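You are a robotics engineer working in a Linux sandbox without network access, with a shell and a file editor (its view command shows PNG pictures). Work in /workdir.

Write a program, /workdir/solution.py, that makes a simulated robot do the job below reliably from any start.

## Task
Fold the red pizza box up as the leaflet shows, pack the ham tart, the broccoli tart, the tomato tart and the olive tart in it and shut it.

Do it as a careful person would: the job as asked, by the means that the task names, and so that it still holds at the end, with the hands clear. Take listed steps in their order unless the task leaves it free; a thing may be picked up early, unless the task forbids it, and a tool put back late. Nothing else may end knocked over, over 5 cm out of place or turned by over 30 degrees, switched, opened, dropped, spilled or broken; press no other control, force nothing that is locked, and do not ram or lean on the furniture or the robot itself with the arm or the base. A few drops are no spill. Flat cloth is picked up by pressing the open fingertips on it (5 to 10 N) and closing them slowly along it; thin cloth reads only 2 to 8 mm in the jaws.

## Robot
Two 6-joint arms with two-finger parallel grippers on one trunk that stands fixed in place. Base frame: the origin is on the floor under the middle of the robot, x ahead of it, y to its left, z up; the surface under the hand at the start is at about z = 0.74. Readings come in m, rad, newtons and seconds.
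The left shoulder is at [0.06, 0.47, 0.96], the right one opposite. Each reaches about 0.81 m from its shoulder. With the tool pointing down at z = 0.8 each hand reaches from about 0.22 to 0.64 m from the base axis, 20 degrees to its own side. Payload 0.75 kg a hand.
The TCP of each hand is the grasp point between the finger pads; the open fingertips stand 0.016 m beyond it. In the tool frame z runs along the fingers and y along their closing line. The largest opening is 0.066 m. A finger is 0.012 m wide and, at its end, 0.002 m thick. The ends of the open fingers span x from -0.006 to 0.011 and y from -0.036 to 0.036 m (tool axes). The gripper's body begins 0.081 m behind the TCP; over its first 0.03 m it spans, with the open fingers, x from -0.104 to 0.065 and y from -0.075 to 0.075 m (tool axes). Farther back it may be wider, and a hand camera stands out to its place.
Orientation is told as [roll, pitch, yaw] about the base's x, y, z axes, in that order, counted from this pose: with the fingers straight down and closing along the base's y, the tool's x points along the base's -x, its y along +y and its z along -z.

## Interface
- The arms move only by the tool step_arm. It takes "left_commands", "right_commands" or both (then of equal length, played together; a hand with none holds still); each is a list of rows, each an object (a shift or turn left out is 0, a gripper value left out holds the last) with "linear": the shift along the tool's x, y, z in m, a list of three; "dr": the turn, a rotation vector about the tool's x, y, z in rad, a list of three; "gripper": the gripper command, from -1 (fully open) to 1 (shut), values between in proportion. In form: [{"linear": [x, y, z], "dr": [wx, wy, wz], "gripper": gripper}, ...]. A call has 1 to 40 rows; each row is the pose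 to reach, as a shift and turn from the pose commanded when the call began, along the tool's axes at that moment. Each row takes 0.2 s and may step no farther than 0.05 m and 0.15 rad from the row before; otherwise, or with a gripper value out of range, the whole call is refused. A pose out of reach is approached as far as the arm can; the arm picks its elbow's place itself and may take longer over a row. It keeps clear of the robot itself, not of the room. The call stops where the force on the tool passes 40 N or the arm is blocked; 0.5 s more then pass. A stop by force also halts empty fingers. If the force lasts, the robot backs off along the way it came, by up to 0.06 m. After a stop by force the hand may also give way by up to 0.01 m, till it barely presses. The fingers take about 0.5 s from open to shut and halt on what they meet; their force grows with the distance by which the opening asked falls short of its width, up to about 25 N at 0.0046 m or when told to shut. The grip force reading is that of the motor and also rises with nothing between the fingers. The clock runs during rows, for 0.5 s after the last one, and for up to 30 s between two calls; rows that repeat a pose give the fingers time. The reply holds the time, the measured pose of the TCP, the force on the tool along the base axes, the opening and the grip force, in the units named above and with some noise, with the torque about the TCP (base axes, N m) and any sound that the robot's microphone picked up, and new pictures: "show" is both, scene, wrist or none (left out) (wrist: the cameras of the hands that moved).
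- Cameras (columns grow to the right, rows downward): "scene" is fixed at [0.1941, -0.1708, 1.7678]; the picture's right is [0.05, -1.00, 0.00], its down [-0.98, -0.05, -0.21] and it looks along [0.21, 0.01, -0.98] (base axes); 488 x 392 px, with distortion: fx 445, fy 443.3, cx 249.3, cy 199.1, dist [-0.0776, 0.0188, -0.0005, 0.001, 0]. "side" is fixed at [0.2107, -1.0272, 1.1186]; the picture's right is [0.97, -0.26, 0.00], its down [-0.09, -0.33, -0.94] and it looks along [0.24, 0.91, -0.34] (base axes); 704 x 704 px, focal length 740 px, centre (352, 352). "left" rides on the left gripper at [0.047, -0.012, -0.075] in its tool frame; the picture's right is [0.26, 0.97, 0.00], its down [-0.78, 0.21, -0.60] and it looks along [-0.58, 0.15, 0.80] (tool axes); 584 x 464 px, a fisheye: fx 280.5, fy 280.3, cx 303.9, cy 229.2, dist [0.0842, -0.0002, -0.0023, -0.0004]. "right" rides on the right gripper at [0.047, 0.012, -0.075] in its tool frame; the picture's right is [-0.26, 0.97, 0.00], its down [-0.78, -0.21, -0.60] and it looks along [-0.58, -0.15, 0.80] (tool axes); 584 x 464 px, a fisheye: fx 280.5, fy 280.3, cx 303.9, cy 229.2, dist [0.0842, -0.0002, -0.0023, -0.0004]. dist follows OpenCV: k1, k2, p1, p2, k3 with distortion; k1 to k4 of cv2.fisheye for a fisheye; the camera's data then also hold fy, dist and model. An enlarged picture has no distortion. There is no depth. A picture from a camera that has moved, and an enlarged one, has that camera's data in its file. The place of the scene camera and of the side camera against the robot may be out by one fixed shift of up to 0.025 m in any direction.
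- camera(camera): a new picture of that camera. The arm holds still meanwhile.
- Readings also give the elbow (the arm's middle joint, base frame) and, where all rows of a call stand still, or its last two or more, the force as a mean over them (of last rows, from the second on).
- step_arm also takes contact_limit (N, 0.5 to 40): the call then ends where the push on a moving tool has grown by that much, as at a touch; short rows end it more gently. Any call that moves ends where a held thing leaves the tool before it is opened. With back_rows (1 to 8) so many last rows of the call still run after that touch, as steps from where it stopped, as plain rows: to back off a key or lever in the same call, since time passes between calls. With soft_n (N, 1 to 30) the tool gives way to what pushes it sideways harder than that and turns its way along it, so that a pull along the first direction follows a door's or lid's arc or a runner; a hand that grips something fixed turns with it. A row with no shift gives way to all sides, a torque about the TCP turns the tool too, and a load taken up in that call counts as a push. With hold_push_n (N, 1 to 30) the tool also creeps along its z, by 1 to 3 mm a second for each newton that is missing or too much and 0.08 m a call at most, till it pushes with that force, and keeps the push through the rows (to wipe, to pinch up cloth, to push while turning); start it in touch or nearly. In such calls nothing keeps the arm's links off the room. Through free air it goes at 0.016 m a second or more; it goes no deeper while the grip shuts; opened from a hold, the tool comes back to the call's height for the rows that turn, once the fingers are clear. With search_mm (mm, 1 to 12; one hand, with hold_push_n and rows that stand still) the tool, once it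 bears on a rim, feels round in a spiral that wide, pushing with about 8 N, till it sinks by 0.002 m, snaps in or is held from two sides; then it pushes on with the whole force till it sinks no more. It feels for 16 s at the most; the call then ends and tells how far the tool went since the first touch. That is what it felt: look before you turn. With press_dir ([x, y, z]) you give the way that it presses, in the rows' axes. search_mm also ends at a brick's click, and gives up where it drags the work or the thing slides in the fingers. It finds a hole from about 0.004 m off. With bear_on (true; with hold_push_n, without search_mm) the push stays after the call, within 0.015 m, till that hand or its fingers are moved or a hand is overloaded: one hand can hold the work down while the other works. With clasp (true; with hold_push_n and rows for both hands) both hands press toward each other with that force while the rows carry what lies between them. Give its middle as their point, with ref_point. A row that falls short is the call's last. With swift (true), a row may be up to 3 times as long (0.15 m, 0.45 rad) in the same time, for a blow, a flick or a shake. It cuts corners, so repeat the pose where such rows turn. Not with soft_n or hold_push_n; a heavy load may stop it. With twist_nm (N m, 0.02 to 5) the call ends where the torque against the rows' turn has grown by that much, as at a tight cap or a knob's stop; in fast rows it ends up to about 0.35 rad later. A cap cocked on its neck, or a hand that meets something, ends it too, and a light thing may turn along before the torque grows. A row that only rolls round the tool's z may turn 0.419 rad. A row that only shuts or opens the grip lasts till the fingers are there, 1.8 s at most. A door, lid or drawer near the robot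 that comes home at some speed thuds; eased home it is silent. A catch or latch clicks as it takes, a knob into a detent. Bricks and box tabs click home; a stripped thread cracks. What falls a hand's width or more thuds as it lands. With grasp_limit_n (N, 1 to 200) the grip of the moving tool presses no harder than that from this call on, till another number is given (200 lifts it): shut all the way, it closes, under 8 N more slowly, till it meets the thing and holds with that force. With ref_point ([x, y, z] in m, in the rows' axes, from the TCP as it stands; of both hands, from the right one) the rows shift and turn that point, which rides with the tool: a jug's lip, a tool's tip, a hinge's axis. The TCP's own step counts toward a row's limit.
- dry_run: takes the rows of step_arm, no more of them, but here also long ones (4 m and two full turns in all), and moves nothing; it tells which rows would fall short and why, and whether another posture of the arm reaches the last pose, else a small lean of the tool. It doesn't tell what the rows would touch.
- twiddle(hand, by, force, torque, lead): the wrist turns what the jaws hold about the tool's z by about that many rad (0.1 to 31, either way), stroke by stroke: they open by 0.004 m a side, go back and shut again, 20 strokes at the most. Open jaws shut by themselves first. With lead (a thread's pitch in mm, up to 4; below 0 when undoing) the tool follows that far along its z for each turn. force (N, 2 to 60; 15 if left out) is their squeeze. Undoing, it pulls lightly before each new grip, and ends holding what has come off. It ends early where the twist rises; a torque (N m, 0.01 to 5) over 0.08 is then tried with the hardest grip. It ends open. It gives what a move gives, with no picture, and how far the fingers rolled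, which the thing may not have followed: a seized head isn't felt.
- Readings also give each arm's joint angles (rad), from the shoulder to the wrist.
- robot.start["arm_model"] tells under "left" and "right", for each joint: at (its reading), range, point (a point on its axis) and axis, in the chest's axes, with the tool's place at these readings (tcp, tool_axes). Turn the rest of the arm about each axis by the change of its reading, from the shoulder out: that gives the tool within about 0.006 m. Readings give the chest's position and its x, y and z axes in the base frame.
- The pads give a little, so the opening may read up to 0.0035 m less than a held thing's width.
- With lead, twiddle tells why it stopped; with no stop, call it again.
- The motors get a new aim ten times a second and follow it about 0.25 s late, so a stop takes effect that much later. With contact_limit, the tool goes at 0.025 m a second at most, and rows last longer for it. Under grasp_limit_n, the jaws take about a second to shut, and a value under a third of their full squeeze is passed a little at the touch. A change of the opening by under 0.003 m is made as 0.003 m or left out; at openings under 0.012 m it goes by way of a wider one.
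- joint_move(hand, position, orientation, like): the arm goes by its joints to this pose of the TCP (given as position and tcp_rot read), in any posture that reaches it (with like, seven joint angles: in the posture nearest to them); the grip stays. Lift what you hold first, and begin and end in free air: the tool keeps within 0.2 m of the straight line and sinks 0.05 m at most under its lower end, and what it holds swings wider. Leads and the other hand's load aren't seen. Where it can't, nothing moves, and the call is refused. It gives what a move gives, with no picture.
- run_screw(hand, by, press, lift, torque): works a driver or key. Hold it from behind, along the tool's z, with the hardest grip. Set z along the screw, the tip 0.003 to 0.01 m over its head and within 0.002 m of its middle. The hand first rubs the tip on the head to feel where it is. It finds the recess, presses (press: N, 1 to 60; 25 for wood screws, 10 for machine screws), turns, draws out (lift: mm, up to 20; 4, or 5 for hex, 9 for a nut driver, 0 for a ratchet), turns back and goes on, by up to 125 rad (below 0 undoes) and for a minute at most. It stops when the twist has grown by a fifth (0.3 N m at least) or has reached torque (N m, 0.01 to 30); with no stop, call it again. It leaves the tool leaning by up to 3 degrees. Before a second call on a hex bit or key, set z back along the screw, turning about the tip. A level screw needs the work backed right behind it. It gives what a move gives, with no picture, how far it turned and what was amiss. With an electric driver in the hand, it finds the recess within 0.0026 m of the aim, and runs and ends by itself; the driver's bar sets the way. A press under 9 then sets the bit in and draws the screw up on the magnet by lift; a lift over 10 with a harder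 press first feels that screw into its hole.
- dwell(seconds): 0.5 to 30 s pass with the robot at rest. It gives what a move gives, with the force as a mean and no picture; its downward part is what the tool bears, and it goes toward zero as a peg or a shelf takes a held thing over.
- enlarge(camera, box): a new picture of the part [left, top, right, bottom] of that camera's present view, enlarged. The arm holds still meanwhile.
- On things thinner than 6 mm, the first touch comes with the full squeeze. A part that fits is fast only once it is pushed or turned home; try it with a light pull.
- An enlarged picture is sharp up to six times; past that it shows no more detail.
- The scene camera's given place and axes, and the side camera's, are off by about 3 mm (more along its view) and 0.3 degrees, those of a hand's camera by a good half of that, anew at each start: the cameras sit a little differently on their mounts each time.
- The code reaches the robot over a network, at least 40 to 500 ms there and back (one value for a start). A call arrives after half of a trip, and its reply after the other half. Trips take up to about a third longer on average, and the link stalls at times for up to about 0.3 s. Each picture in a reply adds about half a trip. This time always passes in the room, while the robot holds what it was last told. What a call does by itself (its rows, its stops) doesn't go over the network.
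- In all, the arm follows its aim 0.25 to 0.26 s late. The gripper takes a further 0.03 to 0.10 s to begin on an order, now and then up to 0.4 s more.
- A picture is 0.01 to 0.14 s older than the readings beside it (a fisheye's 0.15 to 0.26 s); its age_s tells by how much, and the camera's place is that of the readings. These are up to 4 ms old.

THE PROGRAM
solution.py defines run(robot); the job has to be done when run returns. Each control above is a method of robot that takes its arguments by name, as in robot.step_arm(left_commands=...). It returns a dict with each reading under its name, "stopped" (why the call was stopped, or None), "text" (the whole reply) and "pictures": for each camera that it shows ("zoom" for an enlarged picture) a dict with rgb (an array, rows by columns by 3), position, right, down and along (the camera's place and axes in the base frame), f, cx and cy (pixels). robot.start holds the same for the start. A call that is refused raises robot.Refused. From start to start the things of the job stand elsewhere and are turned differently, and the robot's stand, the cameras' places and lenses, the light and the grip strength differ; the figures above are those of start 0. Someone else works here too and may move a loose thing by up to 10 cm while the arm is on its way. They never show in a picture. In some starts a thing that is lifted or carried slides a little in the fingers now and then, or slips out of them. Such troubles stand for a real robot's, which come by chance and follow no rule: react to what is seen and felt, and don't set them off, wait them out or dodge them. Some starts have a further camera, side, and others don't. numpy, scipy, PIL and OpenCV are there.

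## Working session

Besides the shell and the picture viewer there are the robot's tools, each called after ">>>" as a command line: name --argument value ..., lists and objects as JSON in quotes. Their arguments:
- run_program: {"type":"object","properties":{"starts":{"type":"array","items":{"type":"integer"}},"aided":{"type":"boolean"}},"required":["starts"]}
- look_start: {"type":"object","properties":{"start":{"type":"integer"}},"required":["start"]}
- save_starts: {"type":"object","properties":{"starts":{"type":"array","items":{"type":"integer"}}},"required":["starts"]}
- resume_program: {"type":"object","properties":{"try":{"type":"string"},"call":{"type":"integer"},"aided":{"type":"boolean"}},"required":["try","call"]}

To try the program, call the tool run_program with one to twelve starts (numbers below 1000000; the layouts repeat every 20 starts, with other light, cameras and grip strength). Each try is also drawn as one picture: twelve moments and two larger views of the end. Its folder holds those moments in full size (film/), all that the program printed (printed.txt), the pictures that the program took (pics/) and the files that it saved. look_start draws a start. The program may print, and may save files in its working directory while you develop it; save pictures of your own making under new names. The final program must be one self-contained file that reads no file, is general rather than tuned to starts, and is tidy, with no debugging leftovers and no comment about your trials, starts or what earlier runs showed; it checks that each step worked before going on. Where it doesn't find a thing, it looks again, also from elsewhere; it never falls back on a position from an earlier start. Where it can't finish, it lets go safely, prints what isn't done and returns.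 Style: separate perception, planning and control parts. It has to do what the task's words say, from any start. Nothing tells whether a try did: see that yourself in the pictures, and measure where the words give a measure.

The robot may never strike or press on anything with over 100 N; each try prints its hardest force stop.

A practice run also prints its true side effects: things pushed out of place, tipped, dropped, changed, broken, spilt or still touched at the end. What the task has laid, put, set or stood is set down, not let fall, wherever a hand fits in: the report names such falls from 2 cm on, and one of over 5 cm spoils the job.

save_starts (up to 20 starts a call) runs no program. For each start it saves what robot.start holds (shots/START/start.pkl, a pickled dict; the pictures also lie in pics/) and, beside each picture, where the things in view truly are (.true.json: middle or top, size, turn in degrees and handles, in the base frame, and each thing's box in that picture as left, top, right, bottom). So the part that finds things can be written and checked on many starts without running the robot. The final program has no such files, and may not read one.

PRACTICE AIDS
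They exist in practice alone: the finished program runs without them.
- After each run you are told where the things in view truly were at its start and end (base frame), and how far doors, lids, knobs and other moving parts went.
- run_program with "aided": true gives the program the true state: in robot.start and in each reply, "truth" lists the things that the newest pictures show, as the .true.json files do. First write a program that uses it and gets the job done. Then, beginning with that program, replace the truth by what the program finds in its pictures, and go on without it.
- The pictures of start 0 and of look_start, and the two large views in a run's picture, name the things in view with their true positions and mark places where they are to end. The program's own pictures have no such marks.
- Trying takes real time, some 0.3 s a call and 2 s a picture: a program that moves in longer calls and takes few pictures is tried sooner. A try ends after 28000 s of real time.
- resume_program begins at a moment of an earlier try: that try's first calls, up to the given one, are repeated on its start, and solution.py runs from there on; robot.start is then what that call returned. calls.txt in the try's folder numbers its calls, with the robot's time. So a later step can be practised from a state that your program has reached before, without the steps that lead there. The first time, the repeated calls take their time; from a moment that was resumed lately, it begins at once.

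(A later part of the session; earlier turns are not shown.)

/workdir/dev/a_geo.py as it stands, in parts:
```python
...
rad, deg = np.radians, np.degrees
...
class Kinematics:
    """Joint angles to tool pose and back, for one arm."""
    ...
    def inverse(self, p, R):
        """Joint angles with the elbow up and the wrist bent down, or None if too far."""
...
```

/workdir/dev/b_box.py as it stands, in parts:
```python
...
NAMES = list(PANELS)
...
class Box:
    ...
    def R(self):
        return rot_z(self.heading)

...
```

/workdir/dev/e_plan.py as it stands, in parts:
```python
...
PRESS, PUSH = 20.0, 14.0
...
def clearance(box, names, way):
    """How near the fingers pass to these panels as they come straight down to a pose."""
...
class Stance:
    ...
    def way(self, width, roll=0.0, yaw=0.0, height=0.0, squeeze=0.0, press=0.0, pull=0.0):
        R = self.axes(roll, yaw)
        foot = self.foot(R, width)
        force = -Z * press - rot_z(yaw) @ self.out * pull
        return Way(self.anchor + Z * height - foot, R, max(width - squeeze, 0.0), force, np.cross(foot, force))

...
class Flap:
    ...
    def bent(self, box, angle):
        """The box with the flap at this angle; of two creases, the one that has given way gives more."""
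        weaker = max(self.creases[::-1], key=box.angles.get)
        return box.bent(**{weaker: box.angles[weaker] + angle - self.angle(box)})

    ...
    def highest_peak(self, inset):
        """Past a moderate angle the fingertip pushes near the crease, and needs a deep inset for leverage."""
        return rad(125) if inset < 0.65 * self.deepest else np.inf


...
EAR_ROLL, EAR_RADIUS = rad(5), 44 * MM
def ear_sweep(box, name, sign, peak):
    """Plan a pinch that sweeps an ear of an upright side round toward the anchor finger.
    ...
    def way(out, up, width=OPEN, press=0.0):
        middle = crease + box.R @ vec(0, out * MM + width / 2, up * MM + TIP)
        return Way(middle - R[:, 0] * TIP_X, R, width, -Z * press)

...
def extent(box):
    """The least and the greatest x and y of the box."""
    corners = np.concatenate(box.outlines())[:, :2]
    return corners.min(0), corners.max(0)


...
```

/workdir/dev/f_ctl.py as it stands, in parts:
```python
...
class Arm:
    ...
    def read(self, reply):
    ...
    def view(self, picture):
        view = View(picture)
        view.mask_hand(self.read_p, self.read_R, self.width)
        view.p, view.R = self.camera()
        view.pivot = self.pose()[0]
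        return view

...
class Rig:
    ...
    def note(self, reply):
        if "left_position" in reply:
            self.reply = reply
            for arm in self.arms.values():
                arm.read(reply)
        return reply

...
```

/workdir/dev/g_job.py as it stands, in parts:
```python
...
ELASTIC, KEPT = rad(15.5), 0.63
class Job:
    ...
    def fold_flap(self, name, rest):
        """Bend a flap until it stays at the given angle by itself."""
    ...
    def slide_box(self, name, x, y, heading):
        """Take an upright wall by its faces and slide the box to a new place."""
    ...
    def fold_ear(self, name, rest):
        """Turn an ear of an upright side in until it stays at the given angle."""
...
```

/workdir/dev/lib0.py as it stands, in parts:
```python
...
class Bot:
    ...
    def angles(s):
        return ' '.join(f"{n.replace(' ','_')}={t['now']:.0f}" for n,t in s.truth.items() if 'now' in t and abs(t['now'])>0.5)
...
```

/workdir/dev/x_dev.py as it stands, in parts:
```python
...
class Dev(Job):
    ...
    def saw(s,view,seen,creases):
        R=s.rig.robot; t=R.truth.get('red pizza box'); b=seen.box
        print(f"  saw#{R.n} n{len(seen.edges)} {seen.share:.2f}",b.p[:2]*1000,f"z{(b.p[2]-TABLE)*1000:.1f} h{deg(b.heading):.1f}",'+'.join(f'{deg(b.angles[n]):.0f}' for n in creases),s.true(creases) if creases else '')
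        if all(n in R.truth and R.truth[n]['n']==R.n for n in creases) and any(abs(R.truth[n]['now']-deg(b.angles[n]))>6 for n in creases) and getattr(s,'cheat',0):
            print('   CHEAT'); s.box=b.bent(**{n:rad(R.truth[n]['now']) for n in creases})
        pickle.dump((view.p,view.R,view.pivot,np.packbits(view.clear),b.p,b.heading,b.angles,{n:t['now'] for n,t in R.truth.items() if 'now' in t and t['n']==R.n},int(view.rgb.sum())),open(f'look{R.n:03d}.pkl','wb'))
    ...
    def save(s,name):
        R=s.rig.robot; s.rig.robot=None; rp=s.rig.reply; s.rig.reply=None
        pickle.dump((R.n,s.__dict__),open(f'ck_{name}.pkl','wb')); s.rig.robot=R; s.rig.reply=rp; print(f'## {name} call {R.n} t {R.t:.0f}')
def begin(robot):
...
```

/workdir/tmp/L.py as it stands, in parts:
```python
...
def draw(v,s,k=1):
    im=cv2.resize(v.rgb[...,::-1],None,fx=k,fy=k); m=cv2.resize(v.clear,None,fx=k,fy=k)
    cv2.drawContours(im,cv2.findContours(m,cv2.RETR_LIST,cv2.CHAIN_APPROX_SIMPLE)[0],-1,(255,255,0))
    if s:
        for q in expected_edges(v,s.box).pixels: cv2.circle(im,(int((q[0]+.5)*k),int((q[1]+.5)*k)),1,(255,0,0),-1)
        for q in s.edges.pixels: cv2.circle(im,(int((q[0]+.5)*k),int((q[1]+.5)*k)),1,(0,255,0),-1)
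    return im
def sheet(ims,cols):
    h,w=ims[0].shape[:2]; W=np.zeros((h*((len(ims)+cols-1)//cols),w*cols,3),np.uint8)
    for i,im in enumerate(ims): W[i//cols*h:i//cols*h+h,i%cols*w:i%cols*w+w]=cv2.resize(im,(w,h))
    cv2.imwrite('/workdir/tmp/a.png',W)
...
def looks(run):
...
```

```bash
cd /workdir && cat dev/f_ctl.py dev/g_job.py dev/x_dev.py; for f in e13 e14 e15; do echo "--- $f"; cat dev/$f.py; done; cat mk
```

```text
# ---------------------------------------------------------------------------
# Control
# ---------------------------------------------------------------------------


class Arm:
    """Turns true tool poses into commands, allowing for soft, sticky, offset joints."""

    STIFFNESS = vec(165, 245, 420, 50, 115, 15)
    FRICTION = vec(0.7, 4.5, 5.0, 2.5, 2.5, 2.5) * 0.001
    LOAD_FRICTION = vec(0, 28, 0, 0, 0, 0) * 0.001
    WEIGHT = 15.0
    SAG = vec(0, 49, 25, 70, 25, 0) * 0.001

    def __init__(self, side, reply):
        self.side = side
        self.kin = Kinematics(side)
        self.offset, self.shift, self.seat = np.zeros(6), np.zeros(3), np.zeros(6)
        self.bias, self.lean = np.zeros(6), np.zeros(6)
        self.read(reply)
        view = View(reply["pictures"][side])
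        self.mount = (self.read_R.T @ (view.p - self.read_p), self.read_R.T @ view.R)
        self.goal = Way(*self.pose(), self.width)
        self.restart()
        self.adrift = True

    def read(self, reply):
        side = self.side
        self.read_p = np.array(reply[side + "_position"])
        self.read_R = Rotation.from_euler("xyz", reply[side + "_tcp_rot"]).as_matrix() @ TOOL_DOWN
        self.width = reply[side + "_width"]
        self.grip_force = reply[side + "_grip_force"]
        self.force = np.array(reply[side + "_contact_force"])
        q = self.kin.inverse(self.read_p, self.read_R)
        self.q = np.delete(reply[side + "_joint angles"], 2) if q is None else q

    def restart(self):
        """Take the measured pose as the commanded one, as the robot does after a stop."""
        self.command = (self.read_p, self.read_R)
        self.goal = Way(*self.pose(), self.goal.width)
        self.lean[:] = 0

    def pose(self, q=None):
        """Where the tool truly is at these (or the present) joint readings."""
        p, R = self.kin.forward((self.q if q is None else q) + self.offset)
        return p + self.shift, R

    def camera(self, q=None):
        p, R = self.pose(q)
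        return p + R @ (self.mount[0] + self.seat[:3]), R @ rot(self.seat[3:]) @ self.mount[1]

    def view(self, picture):
        view = View(picture)
        view.mask_hand(self.read_p, self.read_R, self.width)
        view.p, view.R = self.camera()
        view.pivot = self.pose()[0]
        return view

    def joints(self, way):
        q = self.kin.inverse(way.p - self.shift, way.R)
        return None if q is None else q - self.offset

    def margin(self, ways):
        return min(self.kin.margin(self.joints(way)) for way in ways)

    def aim(self, way):
        """The pose to command so that the tool comes to rest at the way point."""
        q, before = self.joints(way), self.joints(self.goal)
        if q is None:
            raise Failure(f"the {self.side} hand can't reach that far")
        if before is not None:
            self.lean = np.clip(self.lean + (q - before) / 0.002, -1, 1)
            self.bias *= np.exp(-np.abs(q - before).max() / 0.3)
        self.goal = way
        p, R, axes, points = self.kin.chain(q)
        lever = np.cross(axes, p - 0.1 * R[:, 2] - points)[:, 2]
        borne = max(0.0, 1 + way.force[2] / self.WEIGHT)
        friction = self.lean * (self.FRICTION + self.LOAD_FRICTION * np.abs(lever) * borne)
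        load = (np.cross(axes, p - points) @ way.force + axes @ way.torque) / self.STIFFNESS
        return self.kin.forward(q + self.bias + friction + self.SAG * lever + load)

    def learn_error(self):
        """Fold what is left of the position error into the next commands."""
        error = self.joints(self.goal) - self.q
        off = np.abs(error) > 0.0008
        self.bias = np.clip(self.bias + error * off, -0.03, 0.03)
        self.lean = np.where(off, np.sign(error), self.lean)

    def error(self):
        return np.linalg.norm(self.pose()[0] - self.goal.p)


class Rig:
    """The robot: plays paths on its arms and takes pictures."""

    ROW_SHIFT, ROW_TURN, ROWS = 0.048, 0.145, 40

    def __init__(self, robot):
        self.robot = robot
        self.reply = robot.start
        self.arms = {side: Arm(side, robot.start) for side in ("left", "right")}
        self.left, self.right = self.arms["left"], self.arms["right"]

    def note(self, reply):
        if "left_position" in reply:
            self.reply = reply
            for arm in self.arms.values():
                arm.read(reply)
        return reply

    def anchor(self, arm):
        """Make the commanded pose known exactly; only in free air."""
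        p, R = arm.aim(Way(*arm.pose(), arm.goal.width))
        angles = Rotation.from_matrix(R @ TOOL_DOWN).as_euler("xyz")
        self.note(self.robot.joint_move(hand=arm.side, position=p.tolist(), orientation=angles.tolist()))
        arm.command, arm.adrift = (p, R), False

    def play(self, paths, speed=0.03, turn=0.1, hold=1, **options):
        """Move arms through their way points (speed in m, turn in rad a row); True unless stopped."""
        rows = {arm: self._rows(arm, ways, speed, turn) for arm, ways in paths.items()}
        count = max(len(r) for r in rows.values()) + hold
        for r in rows.values():
            r += [r[-1]] * (count - len(r))
        for first in range(0, count, self.ROWS):
            calls = {}
            for arm, r in rows.items():
                part, (p0, R0) = r[first:first + self.ROWS], arm.command
                calls[arm.side + "_commands"] = [
                    {"linear": (R0.T @ (w.p - p0)).tolist(), "dr": rotvec(R0.T @ w.R).tolist(),
                     "gripper": float(np.clip(1 - 2 * w.width / OPEN, -1, 1))} for w in part]
                arm.command = (part[-1].p, part[-1].R)
            reply = self.note(self.robot.step_arm(**calls, **options))
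            for arm in rows:
                arm.adrift |= f"{arm.side} hand out of reach" in reply["text"]
                if reply["stopped"]:
                    arm.restart()
            if reply["stopped"]:
                return False
        return True

    def _rows(self, arm, ways, speed, turn):
        def steps(a, b, shift, angle):
            need = max(np.linalg.norm(b.p - a.p) / shift, np.linalg.norm(rotvec(a.R.T @ b.R)) / angle)
            count = max(1, int(np.ceil(need - 1e-6)))
            return [a.toward(b, (i + 1) / count) for i in range(count)]

        rows, last = [], Way(*arm.command, arm.goal.width)
        for way in ways:
            for step in steps(arm.goal, way, speed, turn):
                row = Way(*arm.aim(step), step.width)
                rows += steps(last, row, self.ROW_SHIFT, self.ROW_TURN)
                last = row
        return rows

    def move(self, arm, ways, **options):
        return self.play({arm: ways}, **options)

    def travel(self, arm, way, height, **options):
        """Go to a pose by way of a safe height, turning the wrist as its joints allow."""
        if arm.adrift:
            self.anchor(arm)
        start = replace(arm.goal, force=np.zeros(3), torque=np.zeros(3))
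        ends = [w.shifted(Z * max(0.0, height - w.p[2])) for w in (start, way)]
        q0, q1 = (arm.joints(w) for w in ends)
        if q0 is None or q1 is None:
            raise Failure(f"the {arm.side} hand can't reach that far")
        count = 1 + int(np.abs(q1 - q0).max() / 0.3)
        ways = ends[:1]
        for t in np.arange(1, count + 1) / count:
            ways.append(replace(ends[0].toward(ends[1], t), R=arm.pose(q0 + (q1 - q0) * t)[1]))
        return self.move(arm, ways + [way], speed=0.035, turn=0.13, **options)

    def picture(self, arm):
        """What the resting hand's camera sees."""
        return arm.view(self.note(self.robot.camera(camera=arm.side))["pictures"][arm.side])

    def settle(self, arm, tolerance=0.8 * MM, tries=3):
        """Trim a free hand onto its goal."""
        for _ in range(tries):
            if arm.error() < tolerance:
                break
            arm.learn_error()
            self.move(arm, [arm.goal], hold=2)


# ---------------------------------------------------------------------------
# The job
# ---------------------------------------------------------------------------

ELASTIC, KEPT = rad(15.5), 0.63


class Job:
    def __init__(self, rig):
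        self.rig = rig
        self.left, self.right = rig.left, rig.right
        self.box = None

    # -- looking ------------------------------------------------------------

    def find_blank(self):
        view = View(self.rig.reply["pictures"]["scene"])
        guess = search_box(view, Box(vec(0.4, -0.1, TABLE), 0.0), rad(np.arange(-180, 180, 4)), 0.5)
        self.box = fit_box(view, guess, (6, 4, 3, 2)).box

    def calibrate_arm(self, arm):
        rig, shots = self.rig, []
        for way in calibration_ways(arm.side, self.box):
            if arm.margin([way]) < 0.05:
                continue
            rig.travel(arm, way, TABLE + 0.12)
            view = rig.picture(arm)
            guess = search_box(view, self.box, self.box.heading + rad(np.arange(-10, 11, 2)), 0.08)
            seen = fit_box(view, guess, (20, 12, 8, 5, 3, 2), slack=8)
            if len(seen.edges) > 60 and seen.share > 0.5:
                shots.append(Shot(arm.q, view, seen.edges))
        self.box, error = calibrate(arm, shots, self.box, arm is self.left)
        arm.goal = Way(*arm.pose())
        self.limit = extent(self.box)[1]
        self.log("cal", arm.side, [len(s.edges) for s in shots], error, deg(arm.offset), arm.shift * 1000, arm.seat[:3] * 1000)

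    def look(self, creases=(), low=0.0, high=0.0):
        """Update the box from the right hand's camera; these creases may be anywhere in a range."""
        view = self.rig.picture(self.right)
        box = self.box
        if creases:
            still = [name for name in NAMES if name not in carried_by(creases[0])]
            box = fit_box(view, box, (20, 12, 6, 3), names=still).box
            box = scan_creases(view, box, creases, low, high)
        seen = fit_box(view, box, (5, 3, 2) if creases else (20, 12, 6, 3, 2), loose=creases)
        self.box = seen.box
        self.saw(view, seen, creases)

    # -- folding ------------------------------------------------------------

    def stand(self, stance, width, roll=0.0, yaw=0.0, slant=0.0):
        """Set the anchor finger down and press; returns the stance as it turned out."""
        rig, arm = self.rig, self.right
        high, low = (stance.way(width, roll, yaw, height=h).shifted(stance.out * h * slant) for h in (75 * MM, 8 * MM))
        rig.travel(arm, high, high.p[2], hold=0)
        rig.move(arm, [low], speed=0.014)
        rig.settle(arm)
        rig.move(arm, [stance.way(width, roll, yaw), stance.way(width, roll, yaw, press=10)], speed=0.003)
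        felt = stance.as_felt(arm)
        sunk = Z * (felt.anchor - stance.anchor)[2]
        arm.goal = arm.goal.shifted(sunk)
        return replace(stance, anchor=stance.anchor + sunk)

    def step_off(self, stance, width, roll=0.0, yaw=0.0):
        return [stance.way(width, roll, yaw, height=6 * MM), stance.way(width, roll / 2, yaw, height=40 * MM),
                stance.way(OPEN, 0, yaw, height=85 * MM)]

    def lift_flap(self, flap, choice, top_roll=rad(35), grip=10.0, pull=5.0, turn=0.05, press=24.0):
        """Pinch a low flap by its edge and roll the hand, so that friction takes the edge along."""
        rig, arm = self.rig, self.right
        inset = min(flap.widest_inset(self.box, 2.5 * MM), 16 * MM)
        first = rad(-2.3)
        width = min(flap.opening(self.box, inset, first), OPEN)
        wide = min(width + 4 * MM, OPEN)
        stance = self.stand(flap.stance(self.box, inset, *choice), wide, first)
        rig.move(arm, [stance.way(wide, first, press=press), stance.way(width, first, squeeze=9 * MM, press=press)],
                 hold=2, grasp_limit_n=grip)
        held = arm.width
        ways, roll = [], first
        while roll < top_roll:
            roll = min(top_roll, roll + min(turn, 0.006 * (1 + len(ways))))
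            span = held - inset * (1 - np.cos(roll)) - (inset * np.sin(roll)) ** 2 / (2 * (width - inset))
            ways.append(stance.way(span, roll, squeeze=9 * MM, press=press, pull=pull))
        rig.move(arm, ways, turn=0.14, hold=0)
        self.log("lift w", width * 1000, held * 1000, arm.width * 1000, self.true(flap.creases))
        stance, held = stance.as_felt(arm), arm.width
        rig.move(arm, [stance.way(held, top_roll, squeeze=-3 * MM, press=8), stance.way(held + 3 * MM, top_roll)]
                 + self.step_off(stance, wide, top_roll), speed=0.012, grasp_limit_n=200)

    def survey(self, flap, choice, low=None):
        """Look down on a flap, whose angle is known or else is no less than low."""
        way = flap.stance(self.box, 20 * MM, *choice[:2], 0.0).way(OPEN, height=170 * MM)
        self.rig.travel(self.right, way, HOVER + TIP)
        count = len(flap.creases)
        if low is None:
            self.look()
        else:
            self.look(flap.creases, low / count, rad(110) / count)

    def overfold_flap(self, flap, choice, peak):
        """Squeeze a raised flap upright and roll it on over to the peak angle."""
        rig, arm = self.rig, self.right
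        inset = min(flap.widest_inset(self.box, 3 * MM), flap.deepest)
        peak = min(peak, flap.highest_peak(inset))
        stance = self.stand(flap.stance(self.box, inset, *choice), OPEN, slant=np.tan(FINGER_LEAN))
        bend, back = overfold_path(flap, self.box, stance, inset, peak)
        for part in np.array_split(bend, self.parts):
            rig.move(arm, list(part), speed=0.004, turn=0.05, hold=0, grasp_limit_n=200)
            moved = stance.as_felt(arm).anchor - stance.anchor
            self.log("over", inset * 1000, deg(peak), "w", arm.goal.width * 1000, arm.width * 1000, arm.grip_force, "a", stance.out @ moved * 1000, moved[2] * 1000, "F", arm.force[2], self.true(flap.creases + self.also), self.where())
        if self.dwell:
            rig.note(rig.robot.dwell(seconds=self.dwell))
            self.log("dwelt", self.true(flap.creases))
        back = [way for way in back if way.R[:, 2] @ stance.out > np.sin(flap.away)]
        off = [stance.way(OPEN, flap.away, height=h).shifted(-stance.out * h * np.tan(flap.away)) for h in (6 * MM, 90 * MM)]
        rig.move(arm, back + off, speed=0.012)
        return peak

    def fold_flap(self, name, rest):
        """Bend a flap until it stays at the given angle by itself."""
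        flap, rig, arm = FLAPS[name], self.rig, self.right
        count = len(flap.creases)
        choice, _ = best_stance(arm, flap, self.box)
        self.log("==", name, choice[0], choice[1], deg(choice[2]))
        self.survey(flap, choice)
        peak = rest / KEPT + count * ELASTIC
        for _ in range(10):
            angle = flap.angle(self.box)
            if angle > rest - rad(5):
                return
            if angle < rad(30):
                self.lift_flap(flap, choice)
                self.survey(flap, choice, angle - rad(4))
            else:
                tried = self.overfold_flap(flap, choice, peak)
                self.survey(flap, choice, angle - rad(4))
                if tried == peak:
                    peak += min(rest - flap.angle(self.box), rad(8))
        raise Failure(f"the {name} won't stay folded")

    def slide_box(self, name, x, y, heading):
        """Take an upright wall by its faces and slide the box to a new place."""
        rig, arm = self.rig, self.right
        places = [self.box] + slide_path(self.box, x, y, heading, self.limit)
        sign = min((1, -1), key=lambda s: strain(arm, [wall_grip(b, name, s, 0.0) for b in places]))
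        above = wall_grip(self.box, name, sign, 30 * MM, 55 * MM)
        rig.travel(arm, above, HOVER + TIP, hold=0)
        rig.move(arm, [wall_grip(self.box, name, sign, 30 * MM)], speed=0.014)
        rig.settle(arm)
        rig.move(arm, [wall_grip(self.box, name, sign, 0.0)], hold=3, grasp_limit_n=20)
        self.log("held", arm.width * 1000, arm.grip_force)
        rig.move(arm, [wall_grip(b, name, sign, 0.0, 1.5 * MM) for b in places], speed=0.01, turn=0.04)
        self.box = places[-1]
        rig.move(arm, [replace(arm.goal, width=30 * MM)], hold=2, grasp_limit_n=200)
        rig.move(arm, [wall_grip(self.box, name, sign, 30 * MM, 55 * MM)], hold=0)

    def fold_ear(self, name, rest):
        """Turn an ear of an upright side in until it stays at the given angle."""
        rig, arm = self.rig, self.right
        peak = rest / KEPT + ELASTIC

        def cost(sign):
            stance, _, steps = ear_sweep(self.box, name, sign, peak)
            return strain(arm, [stance.way(width, EAR_ROLL, yaw) for width, yaw in steps])

        self.log("==", name)
        self.survey_ear(name, min((1, -1), key=cost))
        for _ in range(4):
            angle = self.box.angles[name]
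            if angle > rest - rad(14):
                return
            sign = min((1, -1), key=cost)
            stance, reached, steps = ear_sweep(self.box, name, sign, peak)
            stance = self.stand(stance, steps[0][0], EAR_ROLL, steps[0][1])
            path = [stance.way(width, EAR_ROLL, yaw, squeeze=2 * MM, press=24) for width, yaw in steps]
            marks = [self.true([name, PANELS[name].parent])]
            for part in np.array_split(path, 3):
                rig.move(arm, list(part), speed=0.005, hold=0)
                marks.append(self.true([name, PANELS[name].parent]))
            self.log("ear", deg(reached), arm.width * 1000, (stance.as_felt(arm).anchor - stance.anchor) * 1000, arm.force[2], *marks)
            back = steps[::-1][:1 + int((reached - KEPT * (reached - ELASTIC)) / rad(3)) + 4]
            rig.move(arm, [stance.way(width, EAR_ROLL, yaw, press=12) for width, yaw in back[2::3]]
                     + [stance.way(back[-1][0], EAR_ROLL, back[-1][1], height=h) for h in (6 * MM, 75 * MM)], speed=0.012)
            self.survey_ear(name, sign, angle - rad(4))

    def survey_ear(self, name, sign, low=None):
        panel = PANELS[name]
        spot = self.box.at(0.6 * PANELS[panel.parent].hinge[0], panel.hinge[1] * 0.6, CARD)
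        self.rig.travel(self.right, Stance(spot, self.box.R @ panel.out, sign).way(OPEN, height=170 * MM), HOVER + TIP)
        if low is None:
            self.look()
        else:
            self.look((name,), low, rad(120))


import pickle,base64,zlib
np.set_printoptions(precision=1, suppress=True, linewidth=160)
class Counted:
    def __init__(s,robot,n=0): s.r=robot; s.n=n; s.start=robot.start; s.Refused=robot.Refused; s.truth={}; s.t=0
    def __getattr__(s,k):
        def f(**a):
            r=getattr(s.r,k)(**a); s.n+=1; s.t=r.get('time',s.t)
            for t in r.get('truth') or []: s.truth[t['name'].replace('red pizza box ','').replace('lid wing','wing').replace('lid flap','flap')]=dict(t,n=s.n)
            ex=[l for l in r['text'].split('\n') if l and not l.startswith(('time:','left_','right_','chest','right joints','left joints','stops so far'))]
            if r.get('stopped') or any('sound' in l or 'short' in l or 'click' in l for l in ex): print('   !!',s.n,str(ex)[:200])
            return r
        return f
def fmt(x): return f'{x:.1f}' if isinstance(x,(float,np.floating)) else str(x)
class Dev(Job):
    parts=1; also=(); dwell=0; cheat=1
    def where(s):
        t=s.rig.robot.truth.get('red pizza box'); return np.array(t['centre'][:2])*1000 if t else ''
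    def resync(s,call,**angles):
        s.rig.robot.n=call
        for a in (s.left,s.right): a.read(s.rig.reply); a.restart(); a.adrift=True
        s.box=s.box.bent(**{k.replace('_',' '):rad(v) for k,v in angles.items()})
    def log(s,*a): print(*map(fmt,a))
    def true(s,names):
        R=s.rig.robot; return 'T'+'+'.join(f"{R.truth[n]['now']:.0f}" if n in R.truth and R.truth[n]['n']==R.n else '?' for n in names)
    def saw(s,view,seen,creases):
        R=s.rig.robot; t=R.truth.get('red pizza box'); b=seen.box
        print(f"  saw#{R.n} n{len(seen.edges)} {seen.share:.2f}",b.p[:2]*1000,f"z{(b.p[2]-TABLE)*1000:.1f} h{deg(b.heading):.1f}",'+'.join(f'{deg(b.angles[n]):.0f}' for n in creases),s.true(creases) if creases else '')
        if all(n in R.truth and R.truth[n]['n']==R.n for n in creases) and any(abs(R.truth[n]['now']-deg(b.angles[n]))>6 for n in creases) and getattr(s,'cheat',0):
            print('   CHEAT'); s.box=b.bent(**{n:rad(R.truth[n]['now']) for n in creases})
        pickle.dump((view.p,view.R,view.pivot,np.packbits(view.clear),b.p,b.heading,b.angles,{n:t['now'] for n,t in R.truth.items() if 'now' in t and t['n']==R.n},int(view.rgb.sum())),open(f'look{R.n:03d}.pkl','wb'))
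    def zoom(s,P,half,c='side'):
        v=s.cams[c]; x,y=v.project(np.array(P)); H,W=v.lens['hw']; a=half*v.lens['f']/np.linalg.norm(P-v.p); b=a*H/W
        return s.rig.robot.enlarge(camera=c,box=[int(max(0,x-a)),int(max(0,y-b)),int(min(W,x+a)),int(min(H,y+b))])
    def save(s,name):
        R=s.rig.robot; s.rig.robot=None; rp=s.rig.reply; s.rig.reply=None
        pickle.dump((R.n,s.__dict__),open(f'ck_{name}.pkl','wb')); s.rig.robot=R; s.rig.reply=rp; print(f'## {name} call {R.n} t {R.t:.0f}')
def begin(robot):
    import sys,types
    m=sys.modules['sol']=types.ModuleType('sol')
    for k,c in list(globals().items()):
        if isinstance(c,type) and c.__module__==__name__: c.__module__='sol'; setattr(m,k,c)
    if 'STATE' in globals():
        n,d=pickle.loads(zlib.decompress(base64.b64decode(STATE)))
        j=Dev.__new__(Dev); j.__dict__=d; j.rig.robot=Counted(robot,n); j.rig.reply=robot.start; return j
    j=Dev(Rig(Counted(robot))); j.cams={}
    for c in ('side','scene'):
        if c in robot.start['pictures']:
            v=View(robot.start['pictures'][c]); v.lens={k:x for k,x in v.lens.items() if k!='rgb'}; v.lens['hw']=v.rgb.shape[:2]; v.rgb=v.log=v.red=v.clear=None; j.cams[c]=v
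    return j
--- e13
def run(robot):
    j=begin(robot); j.right.adrift=j.left.adrift=True; j.split=False; j.cheat=1; j.limit=extent(j.box)[1]
    j.fold_flap('left side',rad(86)); j.save('ls')
    j.limit=np.maximum(j.limit-(0,.02),(.55,-9))
    j.slide_box('left side',.40,j.limit[1]-.206,0.)
    j.fold_flap('right side',rad(86)); j.save('rs')
    j.fold_ear('left front ear',rad(86))
--- e14
def run(robot):
    j=begin(robot); j.resync(58,left_side=63); j.parts=5; j.dwell=20
    f=FLAPS['left side']; c=(0,-1,0.); j.survey(f,c)
    j.overfold_flap(f,c,rad(158)); j.survey(f,c,0.)
--- e15
def run(robot):
    j=begin(robot); rig,arm=j.rig,j.right; name='left front ear'
    j.survey_ear(name,1)
    stance,reached,steps=ear_sweep(j.box,name,1,rad(152))
    stance=j.stand(stance,steps[0][0],EAR_ROLL,steps[0][1])
    path=[stance.way(w,EAR_ROLL,y,squeeze=2*MM,press=24) for w,y in steps]
    P=j.box.at(.07,.09,.035)
    for part in (path[:1],path[1:8],path[8:15],path[15:29]):
        rig.move(arm,list(part),speed=.005,hold=0); j.log(j.true([name,'left side']))
        j.zoom(P,.075); rig.picture(arm)
#!/bin/bash
# ./mk exp.py [runs/NNN/ck_name.pkl]
cd /workdir; cat dev/[a-w]_*.py dev/x_dev.py dev/$1 > solution.py
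if [ -n "$2" ]; then python3 -c "
import base64,zlib,sys
print('STATE='+repr(base64.b64encode(zlib.compress(open('$2','rb').read())).decode()))" >> solution.py; fi
python3 -m py_compile solution.py
```

```bash
cd /workdir
python3 - <<'E'
import re
p='dev/g_job.py'; s=open(p).read()
s=s.replace('''        peak = min(peak, flap.highest_peak(inset))
''','''        final, peak = peak <= flap.highest_peak(inset), min(peak, flap.highest_peak(inset))
''')
s=s.replace('''        if self.dwell:
            rig.note(rig.robot.dwell(seconds=self.dwell))
''','''        if final:
            rig.note(rig.robot.dwell(seconds=20))
''')
s=s.replace('''        peak = rest / KEPT + count * ELASTIC
        for _ in range(10):''','''        peak = rest / KEPT + ELASTIC
        for _ in range(10):''')
s=s.replace("if angle > rest - rad(5):","if angle > rest - rad(3):")
open(p,'w').write(s)
p='dev/x_dev.py'; s=open(p).read()
a=s.index("        if all(n in R.truth and R.truth[n]['n']==R.n for n in creases)"); b=s.index("        pickle.dump((view.p")
s=s[:a]+'''        bad={n:rad(t['now']) for n,t in R.truth.items() if n in b.angles and t['n']==R.n and abs(t['now']-deg(b.angles[n]))>(4 if n in creases else 5)}
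        if bad:
            print('   CHEAT' if s.cheat else '   WRONG',' '.join(f"{''.join(w[0] for w in n.split())}:{deg(b.angles[n]):.0f}>{deg(a):.0f}" for n,a in bad.items()))
            if s.cheat: s.box=b.bent(**bad)
'''+s[b:]
s=s.replace("    def saw(s,","    def all(s):\n        R=s.rig.robot; print('   all',' '.join(f\"{''.join(w[0] for w in n.split())}:{R.truth[n]['now']:.0f}\" for n in NAMES[1:] if n in R.truth and R.truth[n]['n']==R.n and abs(R.truth[n]['now'])>1))\n    def saw(s,")
open(p,'w').write(s)
E
cat > dev/e13.py <<'E'
def run(robot):
    j=begin(robot); j.right.adrift=j.left.adrift=True; j.cheat=1; j.limit=extent(j.box)[1]
    j.fold_flap('left side',rad(90)); j.save('ls')
    j.limit=np.maximum(j.limit-(0,.02),(.55,-9))
    j.slide_box('left side',.40,j.limit[1]-.206,0.)
    j.fold_flap('right side',rad(90)); j.all()
    j.slide_box('right side',.40,j.limit[1]-.206,0.); j.save('rs')
    for n in ('left front','right front','left back','right back'):
        j.fold_ear(n+' ear',rad(86)); j.all()
    j.save('ears')
E
./mk e13.py runs/027_start0/ck_cal.pkl; ls runs/027_start0
```

```text
calls.txt
ck_cal.pkl
ck_ls.pkl
film
film.png
look019.pkl
look030.pkl
look041.pkl
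look050.pkl
look060.pkl
pics
printed.txt
solution.py
```

>>> resume_program --try "027_start0" --call 17 --aided true

```text
start 0: the program ran to its end; ended at 756 s after 277 calls; force stops 3, the hardest at 57 N; side effects: none; picture: runs/040_start0/film.png
truly, at the start (base frame, m): red pizza box middle [0.376, -0.22, 0.741], turned -171.0 degrees; ham tart middle [0.365, 0.156, 0.758], turned 80.0 degrees; red pizza box inside top [0.376, -0.221, 0.743], turned -171.0 degrees; broccoli tart middle [0.377, 0.021, 0.759], turned 151.0 degrees; tomato tart middle [0.457, 0.164, 0.759], turned 106.0 degrees; olive tart middle [0.536, -0.019, 0.756], turned -139.0 degrees; red pizza box front wall middle [0.358, -0.103, 0.741], turned to -0.0 degrees (shut 90.0, open 0.0); red pizza box wall top middle [0.354, -0.073, 0.741], turned to -0.0 degrees (shut 90.0, open 0.0); red pizza box right front ear middle [0.247, -0.121, 0.741], turned to -0.0 degrees (shut 90.0, open 0.0); red pizza box inner wall middle [0.349, -0.044, 0.741], turned to -0.0 degrees (shut 90.0, open 0.0); red pizza box right side middle [0.264, -0.237, 0.741], turned to 0.0 degrees (shut 90.0, open 0.0); serving slate middle [0.46, 0.085, 0.744], turned -90.0 degrees; red pizza box left front ear middle [0.47, -0.087, 0.741], turned to -0.0 degrees (shut 90.0, open 0.0); red pizza box left side middle [0.488, -0.203, 0.741], turned to 0.0 degrees (shut 90.0, open 0.0); red pizza box back wall middle [0.394, -0.337, 0.741], turned to -0.0 degrees (shut 90.0, open 0.0); red pizza box right back ear middle [0.282, -0.353, 0.741], turned to 0.0 degrees (shut 90.0, open 0.0)
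truly, at the end (base frame, m): red pizza box middle [0.37, -0.234, 0.742], turned -148.0 degrees; ham tart middle [0.365, 0.156, 0.758], turned 80.0 degrees; red pizza box inside top [0.371, -0.235, 0.743], turned -148.0 degrees; broccoli tart middle [0.377, 0.021, 0.759], turned 151.0 degrees; tomato tart middle [0.457, 0.164, 0.759], turned 106.0 degrees; olive tart middle [0.543, -0.015, 0.756], turned -144.0 degrees; red pizza box right back ear middle [0.365, -0.354, 0.775], turned to 67.4 degrees (shut 90.0, open 0.0); red pizza box back wall middle [0.433, -0.334, 0.742], turned to 0.0 degrees (shut 90.0, open 0.0); red pizza box left back ear middle [0.474, -0.285, 0.77], turned to 70.2 degrees (shut 90.0, open 0.0); red pizza box right side middle [0.29, -0.283, 0.767], turned to 73.2 degrees (shut 90.0, open 0.0); red pizza box right lid wing middle [0.407, -0.487, 0.742], turned to 0.1 degrees (shut 90.0, open 0.0); red pizza box lid middle [0.492, -0.43, 0.741], turned to -0.0 degrees (shut 90.0, open 0.0); red pizza box left side middle [0.446, -0.187, 0.768], turned to 85.0 degrees (shut 90.0, open 0.0); red pizza box right front ear middle [0.265, -0.189, 0.775], turned to 80.1 degrees (shut 90.0, open 0.0); red pizza box left lid wing middle [0.581, -0.379, 0.742], turned to 0.2 degrees (shut 90.0, open 0.0); serving slate middle [0.46, 0.085, 0.744], turned -90.0 degrees
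truly, parts that move: red pizza box front wall turns from 90 (shut) to 0 (open) degrees: -0 at the start, -0 to 1.3 on the way, 0 at the end; red pizza box wall top turns from 90 (shut) to 0 (open) degrees: -0 at the start, -0 to -0 on the way, 0 at the end; red pizza box right front ear turns from 90 (shut) to 0 (open) degrees: -0 at the start, -27.8 to 146.9 on the way, 80.1 at the end; red pizza box inner wall turns from 90 (shut) to 0 (open) degrees: -0 at the start, -0 to -0 on the way, 0 at the end; red pizza box right side turns from 90 (shut) to 0 (open) degrees: 0 at the start, 0 to 148.2 on the way, 73.2 at the end; red pizza box left front ear turns from 90 (shut) to 0 (open) degrees: -0 at the start, -47 to 142.4 on the way, 77.1 at the end; red pizza box left side turns from 90 (shut) to 0 (open) degrees: 0 at the start, 0 to 151.4 on the way, 85 at the end; red pizza box back wall turns from 90 (shut) to 0 (open) degrees: -0 at the start, -0.4 to 2.6 on the way, 0 at the end
13 rbe:0>-14
   all ls:89 lbe:-24 rs:88 rfe:-13 rbe:-14
held 2.0 25.0
## rs call 150 t 384
== left front ear
  saw#152 n168 0.93 [ 400.8 -229.8] z-0.1 h-0.5  
ear 76.3 2.8 [ 2.8 -0.2  0.1] 12.0 T-24+89 T8+89 T42+92 T80+92
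  saw#164 n171 0.93 [ 401.5 -234.7] z-0.3 h-0.9 -28 T40
   CHEAT lfe:-28>40
ear 140.2 2.0 [1.3 0.3 0.3] 13.6 T40+91 T61+91 T95+88 T139+86
  saw#177 n199 0.85 [ 404.5 -240.4] z0.8 h-1.1 72 T71
ear 152.0 4.4 [-4.1  5.4  0.1] 13.6 T71+86 T92+86 T119+83 T142+83
  saw#189 n212 0.77 [ 410.2 -244.8] z1.1 h-1.9 81 T78
   all ls:81 lfe:78 lbe:-24 rs:88 rfe:-13
== right front ear
  saw#191 n260 0.90 [ 410.  -244.5] z0.5 h-2.0  
ear 86.0 3.6 [ 1.4 -0.4  0.4] 12.1 T-10+85 T12+89 T48+92 T87+92
  saw#203 n264 0.92 [ 414.3 -249.1] z0.4 h-3.4 -18 T44
   CHEAT rfe:-18>44
ear 143.7 2.2 [ 2.   3.4 -0.2] 10.4 T44+89 T65+88 T100+86 T140+86
  saw#213 n285 0.87 [ 410.7 -255.3] z0.4 h-2.6 88 T72
   CHEAT rfe:88>72
ear 152.0 2.2 [3.7 2.5 0.2] 10.4 T72+85 T92+85 T120+85 T147+82
  saw#225 n269 0.78 [ 405.5 -260.4] z0.7 h-2.4 99 T81
   CHEAT rfe:99>81
   all ls:81 lfe:78 rs:81 rfe:81 rbe:-14
== left back ear
  saw#227 n217 0.84 [ 405.7 -260.6] z1.1 h-2.3  
ear 75.6 2.4 [3.3 0.6 0.1] 13.6 T-24+81 T-4+86 T39+89 T77+90
  saw#239 n194 0.77 [ 405.6 -257.6] z1.1 h-1.9 40 T39
ear 140.2 2.0 [ 1.5 -3.   0.7] 14.7 T39+90 T62+90 T98+88 T138+87
  saw#251 n205 0.80 [ 410.9 -250.6] z1.2 h-2.9 73 T71
   all ls:85 lfe:77 lbe:71 rs:81 rfe:80 rbe:-13
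== right back ear
  saw#253 n204 0.72 [ 410.9 -250.7] z1.0 h-3.1  
   !! 255 ['stopped in row 6 (right hand): the force on the tool passed its limit at 57 N (the readings are from after the stop); the commanded pose is now the measured one']
   !! 256 ['stopped in row 7 (right hand): the force on the tool passed its limit at 46 N (the readings are from after the stop); the commanded pose is now the measured one']
ear 86.8 3.6 [-7.5 -4.4 -9.8] -0.1 T-11+79 T-7+79 T5+80 T60+88
  saw#262 n23 0.08 [ 413.1 -253.8] z1.0 h0.8 54 T28
   CHEAT rs:81>88 rbe:54>28
ear 128.3 2.2 [ 0.3 -3.5 -0.4] 12.5 T28+88 T28+88 T61+88 T105+89
  saw#272 n23 0.08 [ 414.6 -263.2] z0.5 h9.5 39 T53
   CHEAT rbe:39>53
ear 152.0 2.4 [ 3.2  2.  -0.2] 10.2 T53+88 T53+88 T71+86 T128+79
  saw#284 n16 0.05 [ 412.1 -267.1] z0.4 h15.8 106 T67
   CHEAT rs:88>79 rbe:106>67
ear 152.0 4.2 [-1.1  5.1 -0.2] 10.9 T67+79 T67+79 T77+78 T122+72
  saw#294 n17 0.05 [ 393.4 -258.3] z0.2 h26.5 89 T67
   CHEAT rs:79>73 rbe:89>67
   all ls:85 lbe:70 rs:73 rfe:80 rbe:67
## ears call 294 t 756
```

```bash
cd /workdir && head -42 runs/040_start0/printed.txt; tail -3 runs/040_start0/calls.txt
```

```text
== left side 0.0 -1 0.0
  saw#20 n150 0.81 [ 379.8 -216.4] z1.0 h9.2  
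lift w 63.6 64.2 51.6 T16
  saw#31 n147 0.80 [ 378.  -216.8] z1.1 h9.5 15 T16
lift w 62.7 63.2 54.2 T62
  saw#39 n148 0.80 [ 376.6 -217.1] z0.9 h9.5 27 T28
lift w 60.4 58.8 45.6 T83
  saw#50 n142 0.78 [ 375.  -217.5] z0.7 h9.6 39 T40
over 24.8 125.0 w 18.0 19.2 0.1 a 1.4 0.0 F 15.8 T124 [ 370. -221.]
  saw#60 n137 0.81 [ 366.6 -220.2] z0.2 h10.3 63 T63
over 43.1 158.4 w 16.6 20.8 10.5 a 3.7 1.7 F 20.5 T144 [ 360. -224.]
dwelt T151
  saw#71 n93 0.54 [ 360.4 -221.6] z0.5 h10.8 97 T90
   CHEAT ls:97>90 lfe:0>-24 lbe:0>-24
## ls call 71 t 172
held 1.8 25.1
== right side 0 1 0.0
  saw#82 n180 0.82 [ 398.4 -230.4] z0.5 h0.4  
lift w 63.6 61.0 57.0 T42
  saw#91 n187 0.85 [ 398.5 -230.2] z0.1 h0.3 14 T17
lift w 62.7 61.4 53.4 T62
  saw#99 n184 0.84 [ 403.2 -230.4] z-0.1 h-0.1 27 T28
lift w 60.3 58.0 45.2 T82
  saw#110 n184 0.83 [ 405.1 -229.6] z-0.5 h-0.3 39 T40
over 24.7 125.0 w 17.9 18.8 0.1 a 2.9 -0.1 F 24.6 T117 [ 403. -234.]
  saw#120 n180 0.87 [ 414.9 -230.2] z-0.1 h-0.5 59 T60
   !! 127 ['stopped in row 28 (right hand): the force on the tool passed its limit at 40 N (the readings are from after the stop); the commanded pose is now the measured one']
over 39.9 158.4 w 15.2 14.0 5.0 a 8.4 4.4 F 7.1 T144 [ 412. -233.]
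dwelt T138
  saw#131 n143 0.75 [ 427.1 -228.3] z-0.3 h-1.1 79 T79
over 45.0 166.4 w 11.9 16.6 10.6 a -5.2 2.0 F 24.9 T145 [ 441. -230.]
dwelt T148
  saw#141 n176 0.78 [ 446.2 -224.9] z-0.4 h0.1 88 T88
   CHEAT rfe:0>-13 rbe:0>-14
   all ls:89 lbe:-24 rs:88 rfe:-13 rbe:-14
held 2.0 25.0
## rs call 150 t 384
== left front ear
  saw#152 n168 0.93 [ 400.8 -229.8] z-0.1 h-0.5  
ear 76.3 2.8 [ 2.8 -0.2  0.1] 12.0 T-24+89 T8+89 T42+92 T80+92
  saw#164 n171 0.93 [ 401.5 -234.7] z-0.3 h-0.9 -28 T40
   CHEAT lfe:-28>40
292 753.3 s step_arm
293 755.5 s step_arm
294 755.8 s camera
```

View /workdir/runs/040_start0/film.png

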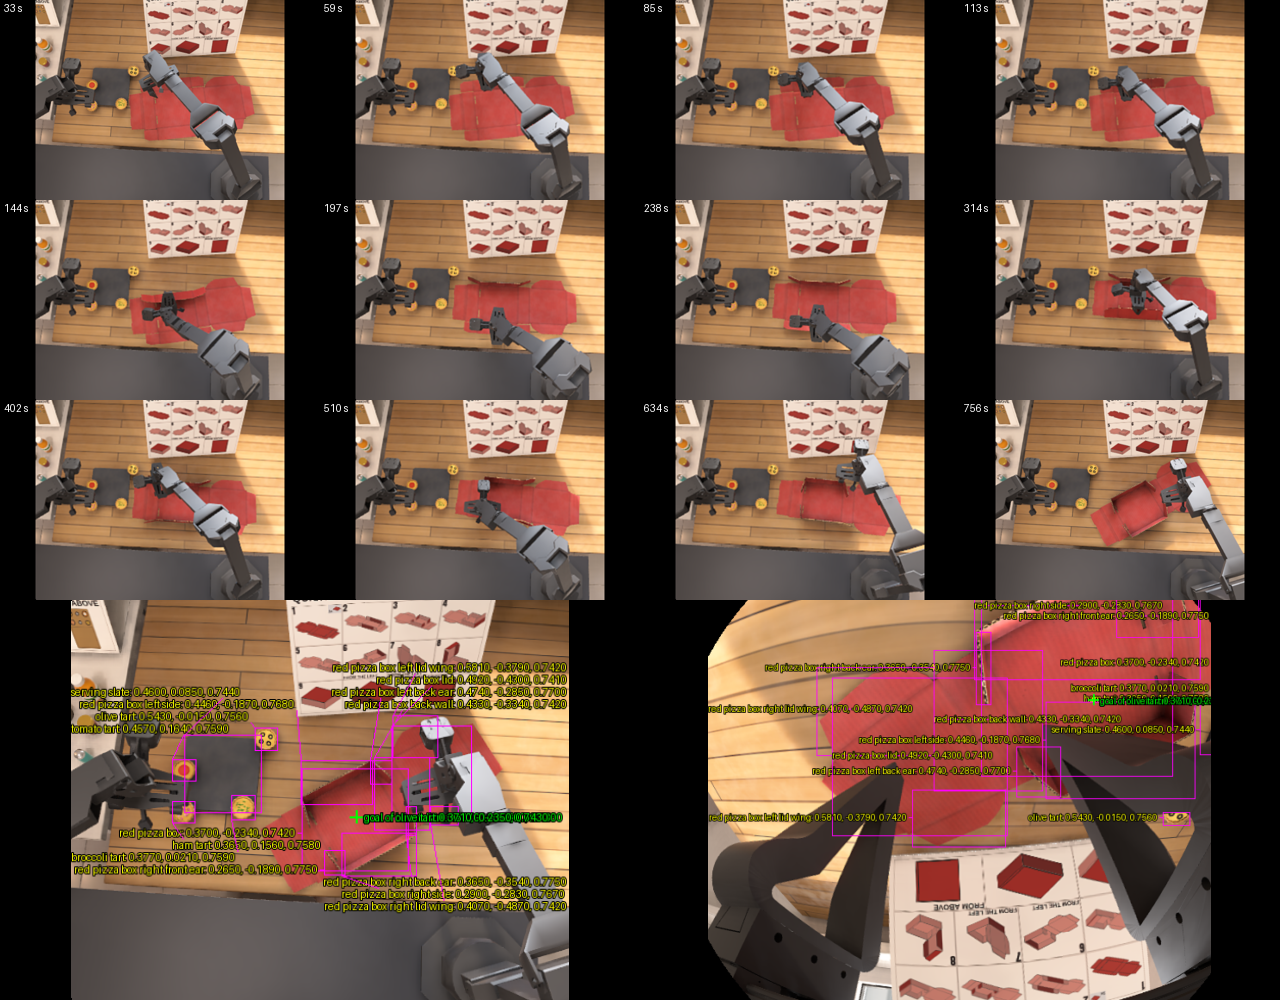

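```bash
cd /workdir && sed -n 250,262p runs/040_start0/calls.txt; cat tmp/L.py; cat tmp/t5.py; ls runs/040_start0/film runs/040_start0/pics | head -40
```

```text
250 633.5 s step_arm
251 633.8 s camera
252 641.6 s step_arm
253 642.1 s camera
254 646.0 s step_arm
255 647.8 s step_arm
256 650.0 s step_arm
257 655.4 s step_arm
258 659.7 s step_arm
259 663.4 s step_arm
260 667.0 s step_arm
261 669.7 s step_arm
262 670.0 s camera
import glob,json,pickle,sys,time
exec(''.join(open(f).read() for f in sorted(glob.glob('/workdir/dev/[a-w]_*.py'))))
np.set_printoptions(precision=1, suppress=True, linewidth=160)
def load(p):
    d=json.load(open(p+'.json')); d['rgb']=cv2.imread(p+'.png')[...,::-1].copy(); return d
def draw(v,s,k=1):
    im=cv2.resize(v.rgb[...,::-1],None,fx=k,fy=k); m=cv2.resize(v.clear,None,fx=k,fy=k)
    cv2.drawContours(im,cv2.findContours(m,cv2.RETR_LIST,cv2.CHAIN_APPROX_SIMPLE)[0],-1,(255,255,0))
    if s:
        for q in expected_edges(v,s.box).pixels: cv2.circle(im,(int((q[0]+.5)*k),int((q[1]+.5)*k)),1,(255,0,0),-1)
        for q in s.edges.pixels: cv2.circle(im,(int((q[0]+.5)*k),int((q[1]+.5)*k)),1,(0,255,0),-1)
    return im
def sheet(ims,cols):
    h,w=ims[0].shape[:2]; W=np.zeros((h*((len(ims)+cols-1)//cols),w*cols,3),np.uint8)
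    for i,im in enumerate(ims): W[i//cols*h:i//cols*h+h,i%cols*w:i%cols*w+w]=cv2.resize(im,(w,h))
    cv2.imwrite('/workdir/tmp/a.png',W)
def truths(s):
    T={}
    for f in glob.glob(f'/workdir/shots/{s}/pics/*.true.json'):
        for t in json.load(open(f))['things']: T[t['name']]=t
    return T
def looks(run):
    out=[]; pics=[load(f[:-4]) for f in sorted(glob.glob(run+'/pics/*_right.png')+glob.glob(run+'/pics/*_left.png'))]
    fs=sorted(glob.glob(run+'/look*.pkl'))
    for i,f in enumerate(fs):
        n=int(f.split('look')[-1][:-4]); p,R,piv,clear,bp,h,ang,T,*k=pickle.load(open(f,'rb'))
        c=min(pics,key=lambda c:abs(int(c['rgb'].sum())-k[0])) if k else pics[i-len(fs)]
        v=View(c); v.p,v.R,v.pivot=p,R,piv; v.clear=np.unpackbits(clear)[:v.clear.size].reshape(v.clear.shape)
        out.append((n,v,Box(bp,h,ang),T))
    return out
exec(open('/workdir/tmp/L.py').read())
ims=[]
for n,v,b,T in looks(sys.argv[1]):
    if str(n) in sys.argv[2:]: ims.append(draw(v,fit_box(v,b,(2,))))
sheet(ims,3)
runs/040_start0/film:
00_33s.png
01_59s.png
02_85s.png
03_113s.png
04_144s.png
05_197s.png
06_238s.png
07_314s.png
08_402s.png
09_510s.png
10_634s.png
11_756s.png

runs/040_start0/pics:
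023_right.json
023_right.png
027_right.json
027_right.png
041_right.json
041_right.png
052_right.json
052_right.png
066_right.json
066_right.png
080_right.json
080_right.png
094_right.json
094_right.png
107_right.json
107_right.png
118_right.json
118_right.png
127_right.json
127_right.png
140_right.json
140_right.png
151_right.json
151_right.png
164_right.json
```

```bash
cd /workdir && cat > tmp/t.py <<'E'
exec(open('/workdir/tmp/L.py').read())
L={n:(v,b,T) for n,v,b,T in looks('runs/040_start0')}
v,b,T=L[253]; print(T)
b=b.bent(**{k:rad(a) for k,a in T.items() if k in b.angles})
K=Kinematics('right')
for sign in (1,-1):
    st,reached,steps=ear_sweep(b,'right back ear',sign,rad(152))
    w=st.way(steps[0][0],EAR_ROLL,steps[0][1])
    print(sign,deg(reached),steps[0][0]*1000,deg(steps[0][1]),[round(clearance(b,(n,),w)*1000,1) for n in ('right back ear','right side','left back ear')], deg(K.inverse(w.p,w.R)))
    print(' anchor',b.R.T@(st.anchor-b.p)*1000)
sheet([draw(L[n][0],None) for n in (253,262)],2)
E
python3 tmp/t.py
```

```text
{'left side': 85.0, 'left front ear': 77.4, 'right side': 80.9, 'back wall': -0.0, 'left back ear': 71.0, 'right front ear': 80.5, 'right back ear': -13.4, 'right wing': 0.1, 'lid': 0.0}
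1 86.60000000000001 65.99999999999999 -73.58768720368538 [np.float64(4.6), np.float64(15.3), np.float64(42.8)] [ 31.1  22.3 126.  -12.1  40.4 -61.4]
 anchor [-42.5 -87.8   3. ]
-1 86.60000000000001 65.99999999999999 -73.58768720368538 [np.float64(4.6), np.float64(15.3), np.float64(42.8)] [ 30.5  22.1 126.2 -12.3  40.3 118.1]
 anchor [-42.5 -87.8   3. ]
```

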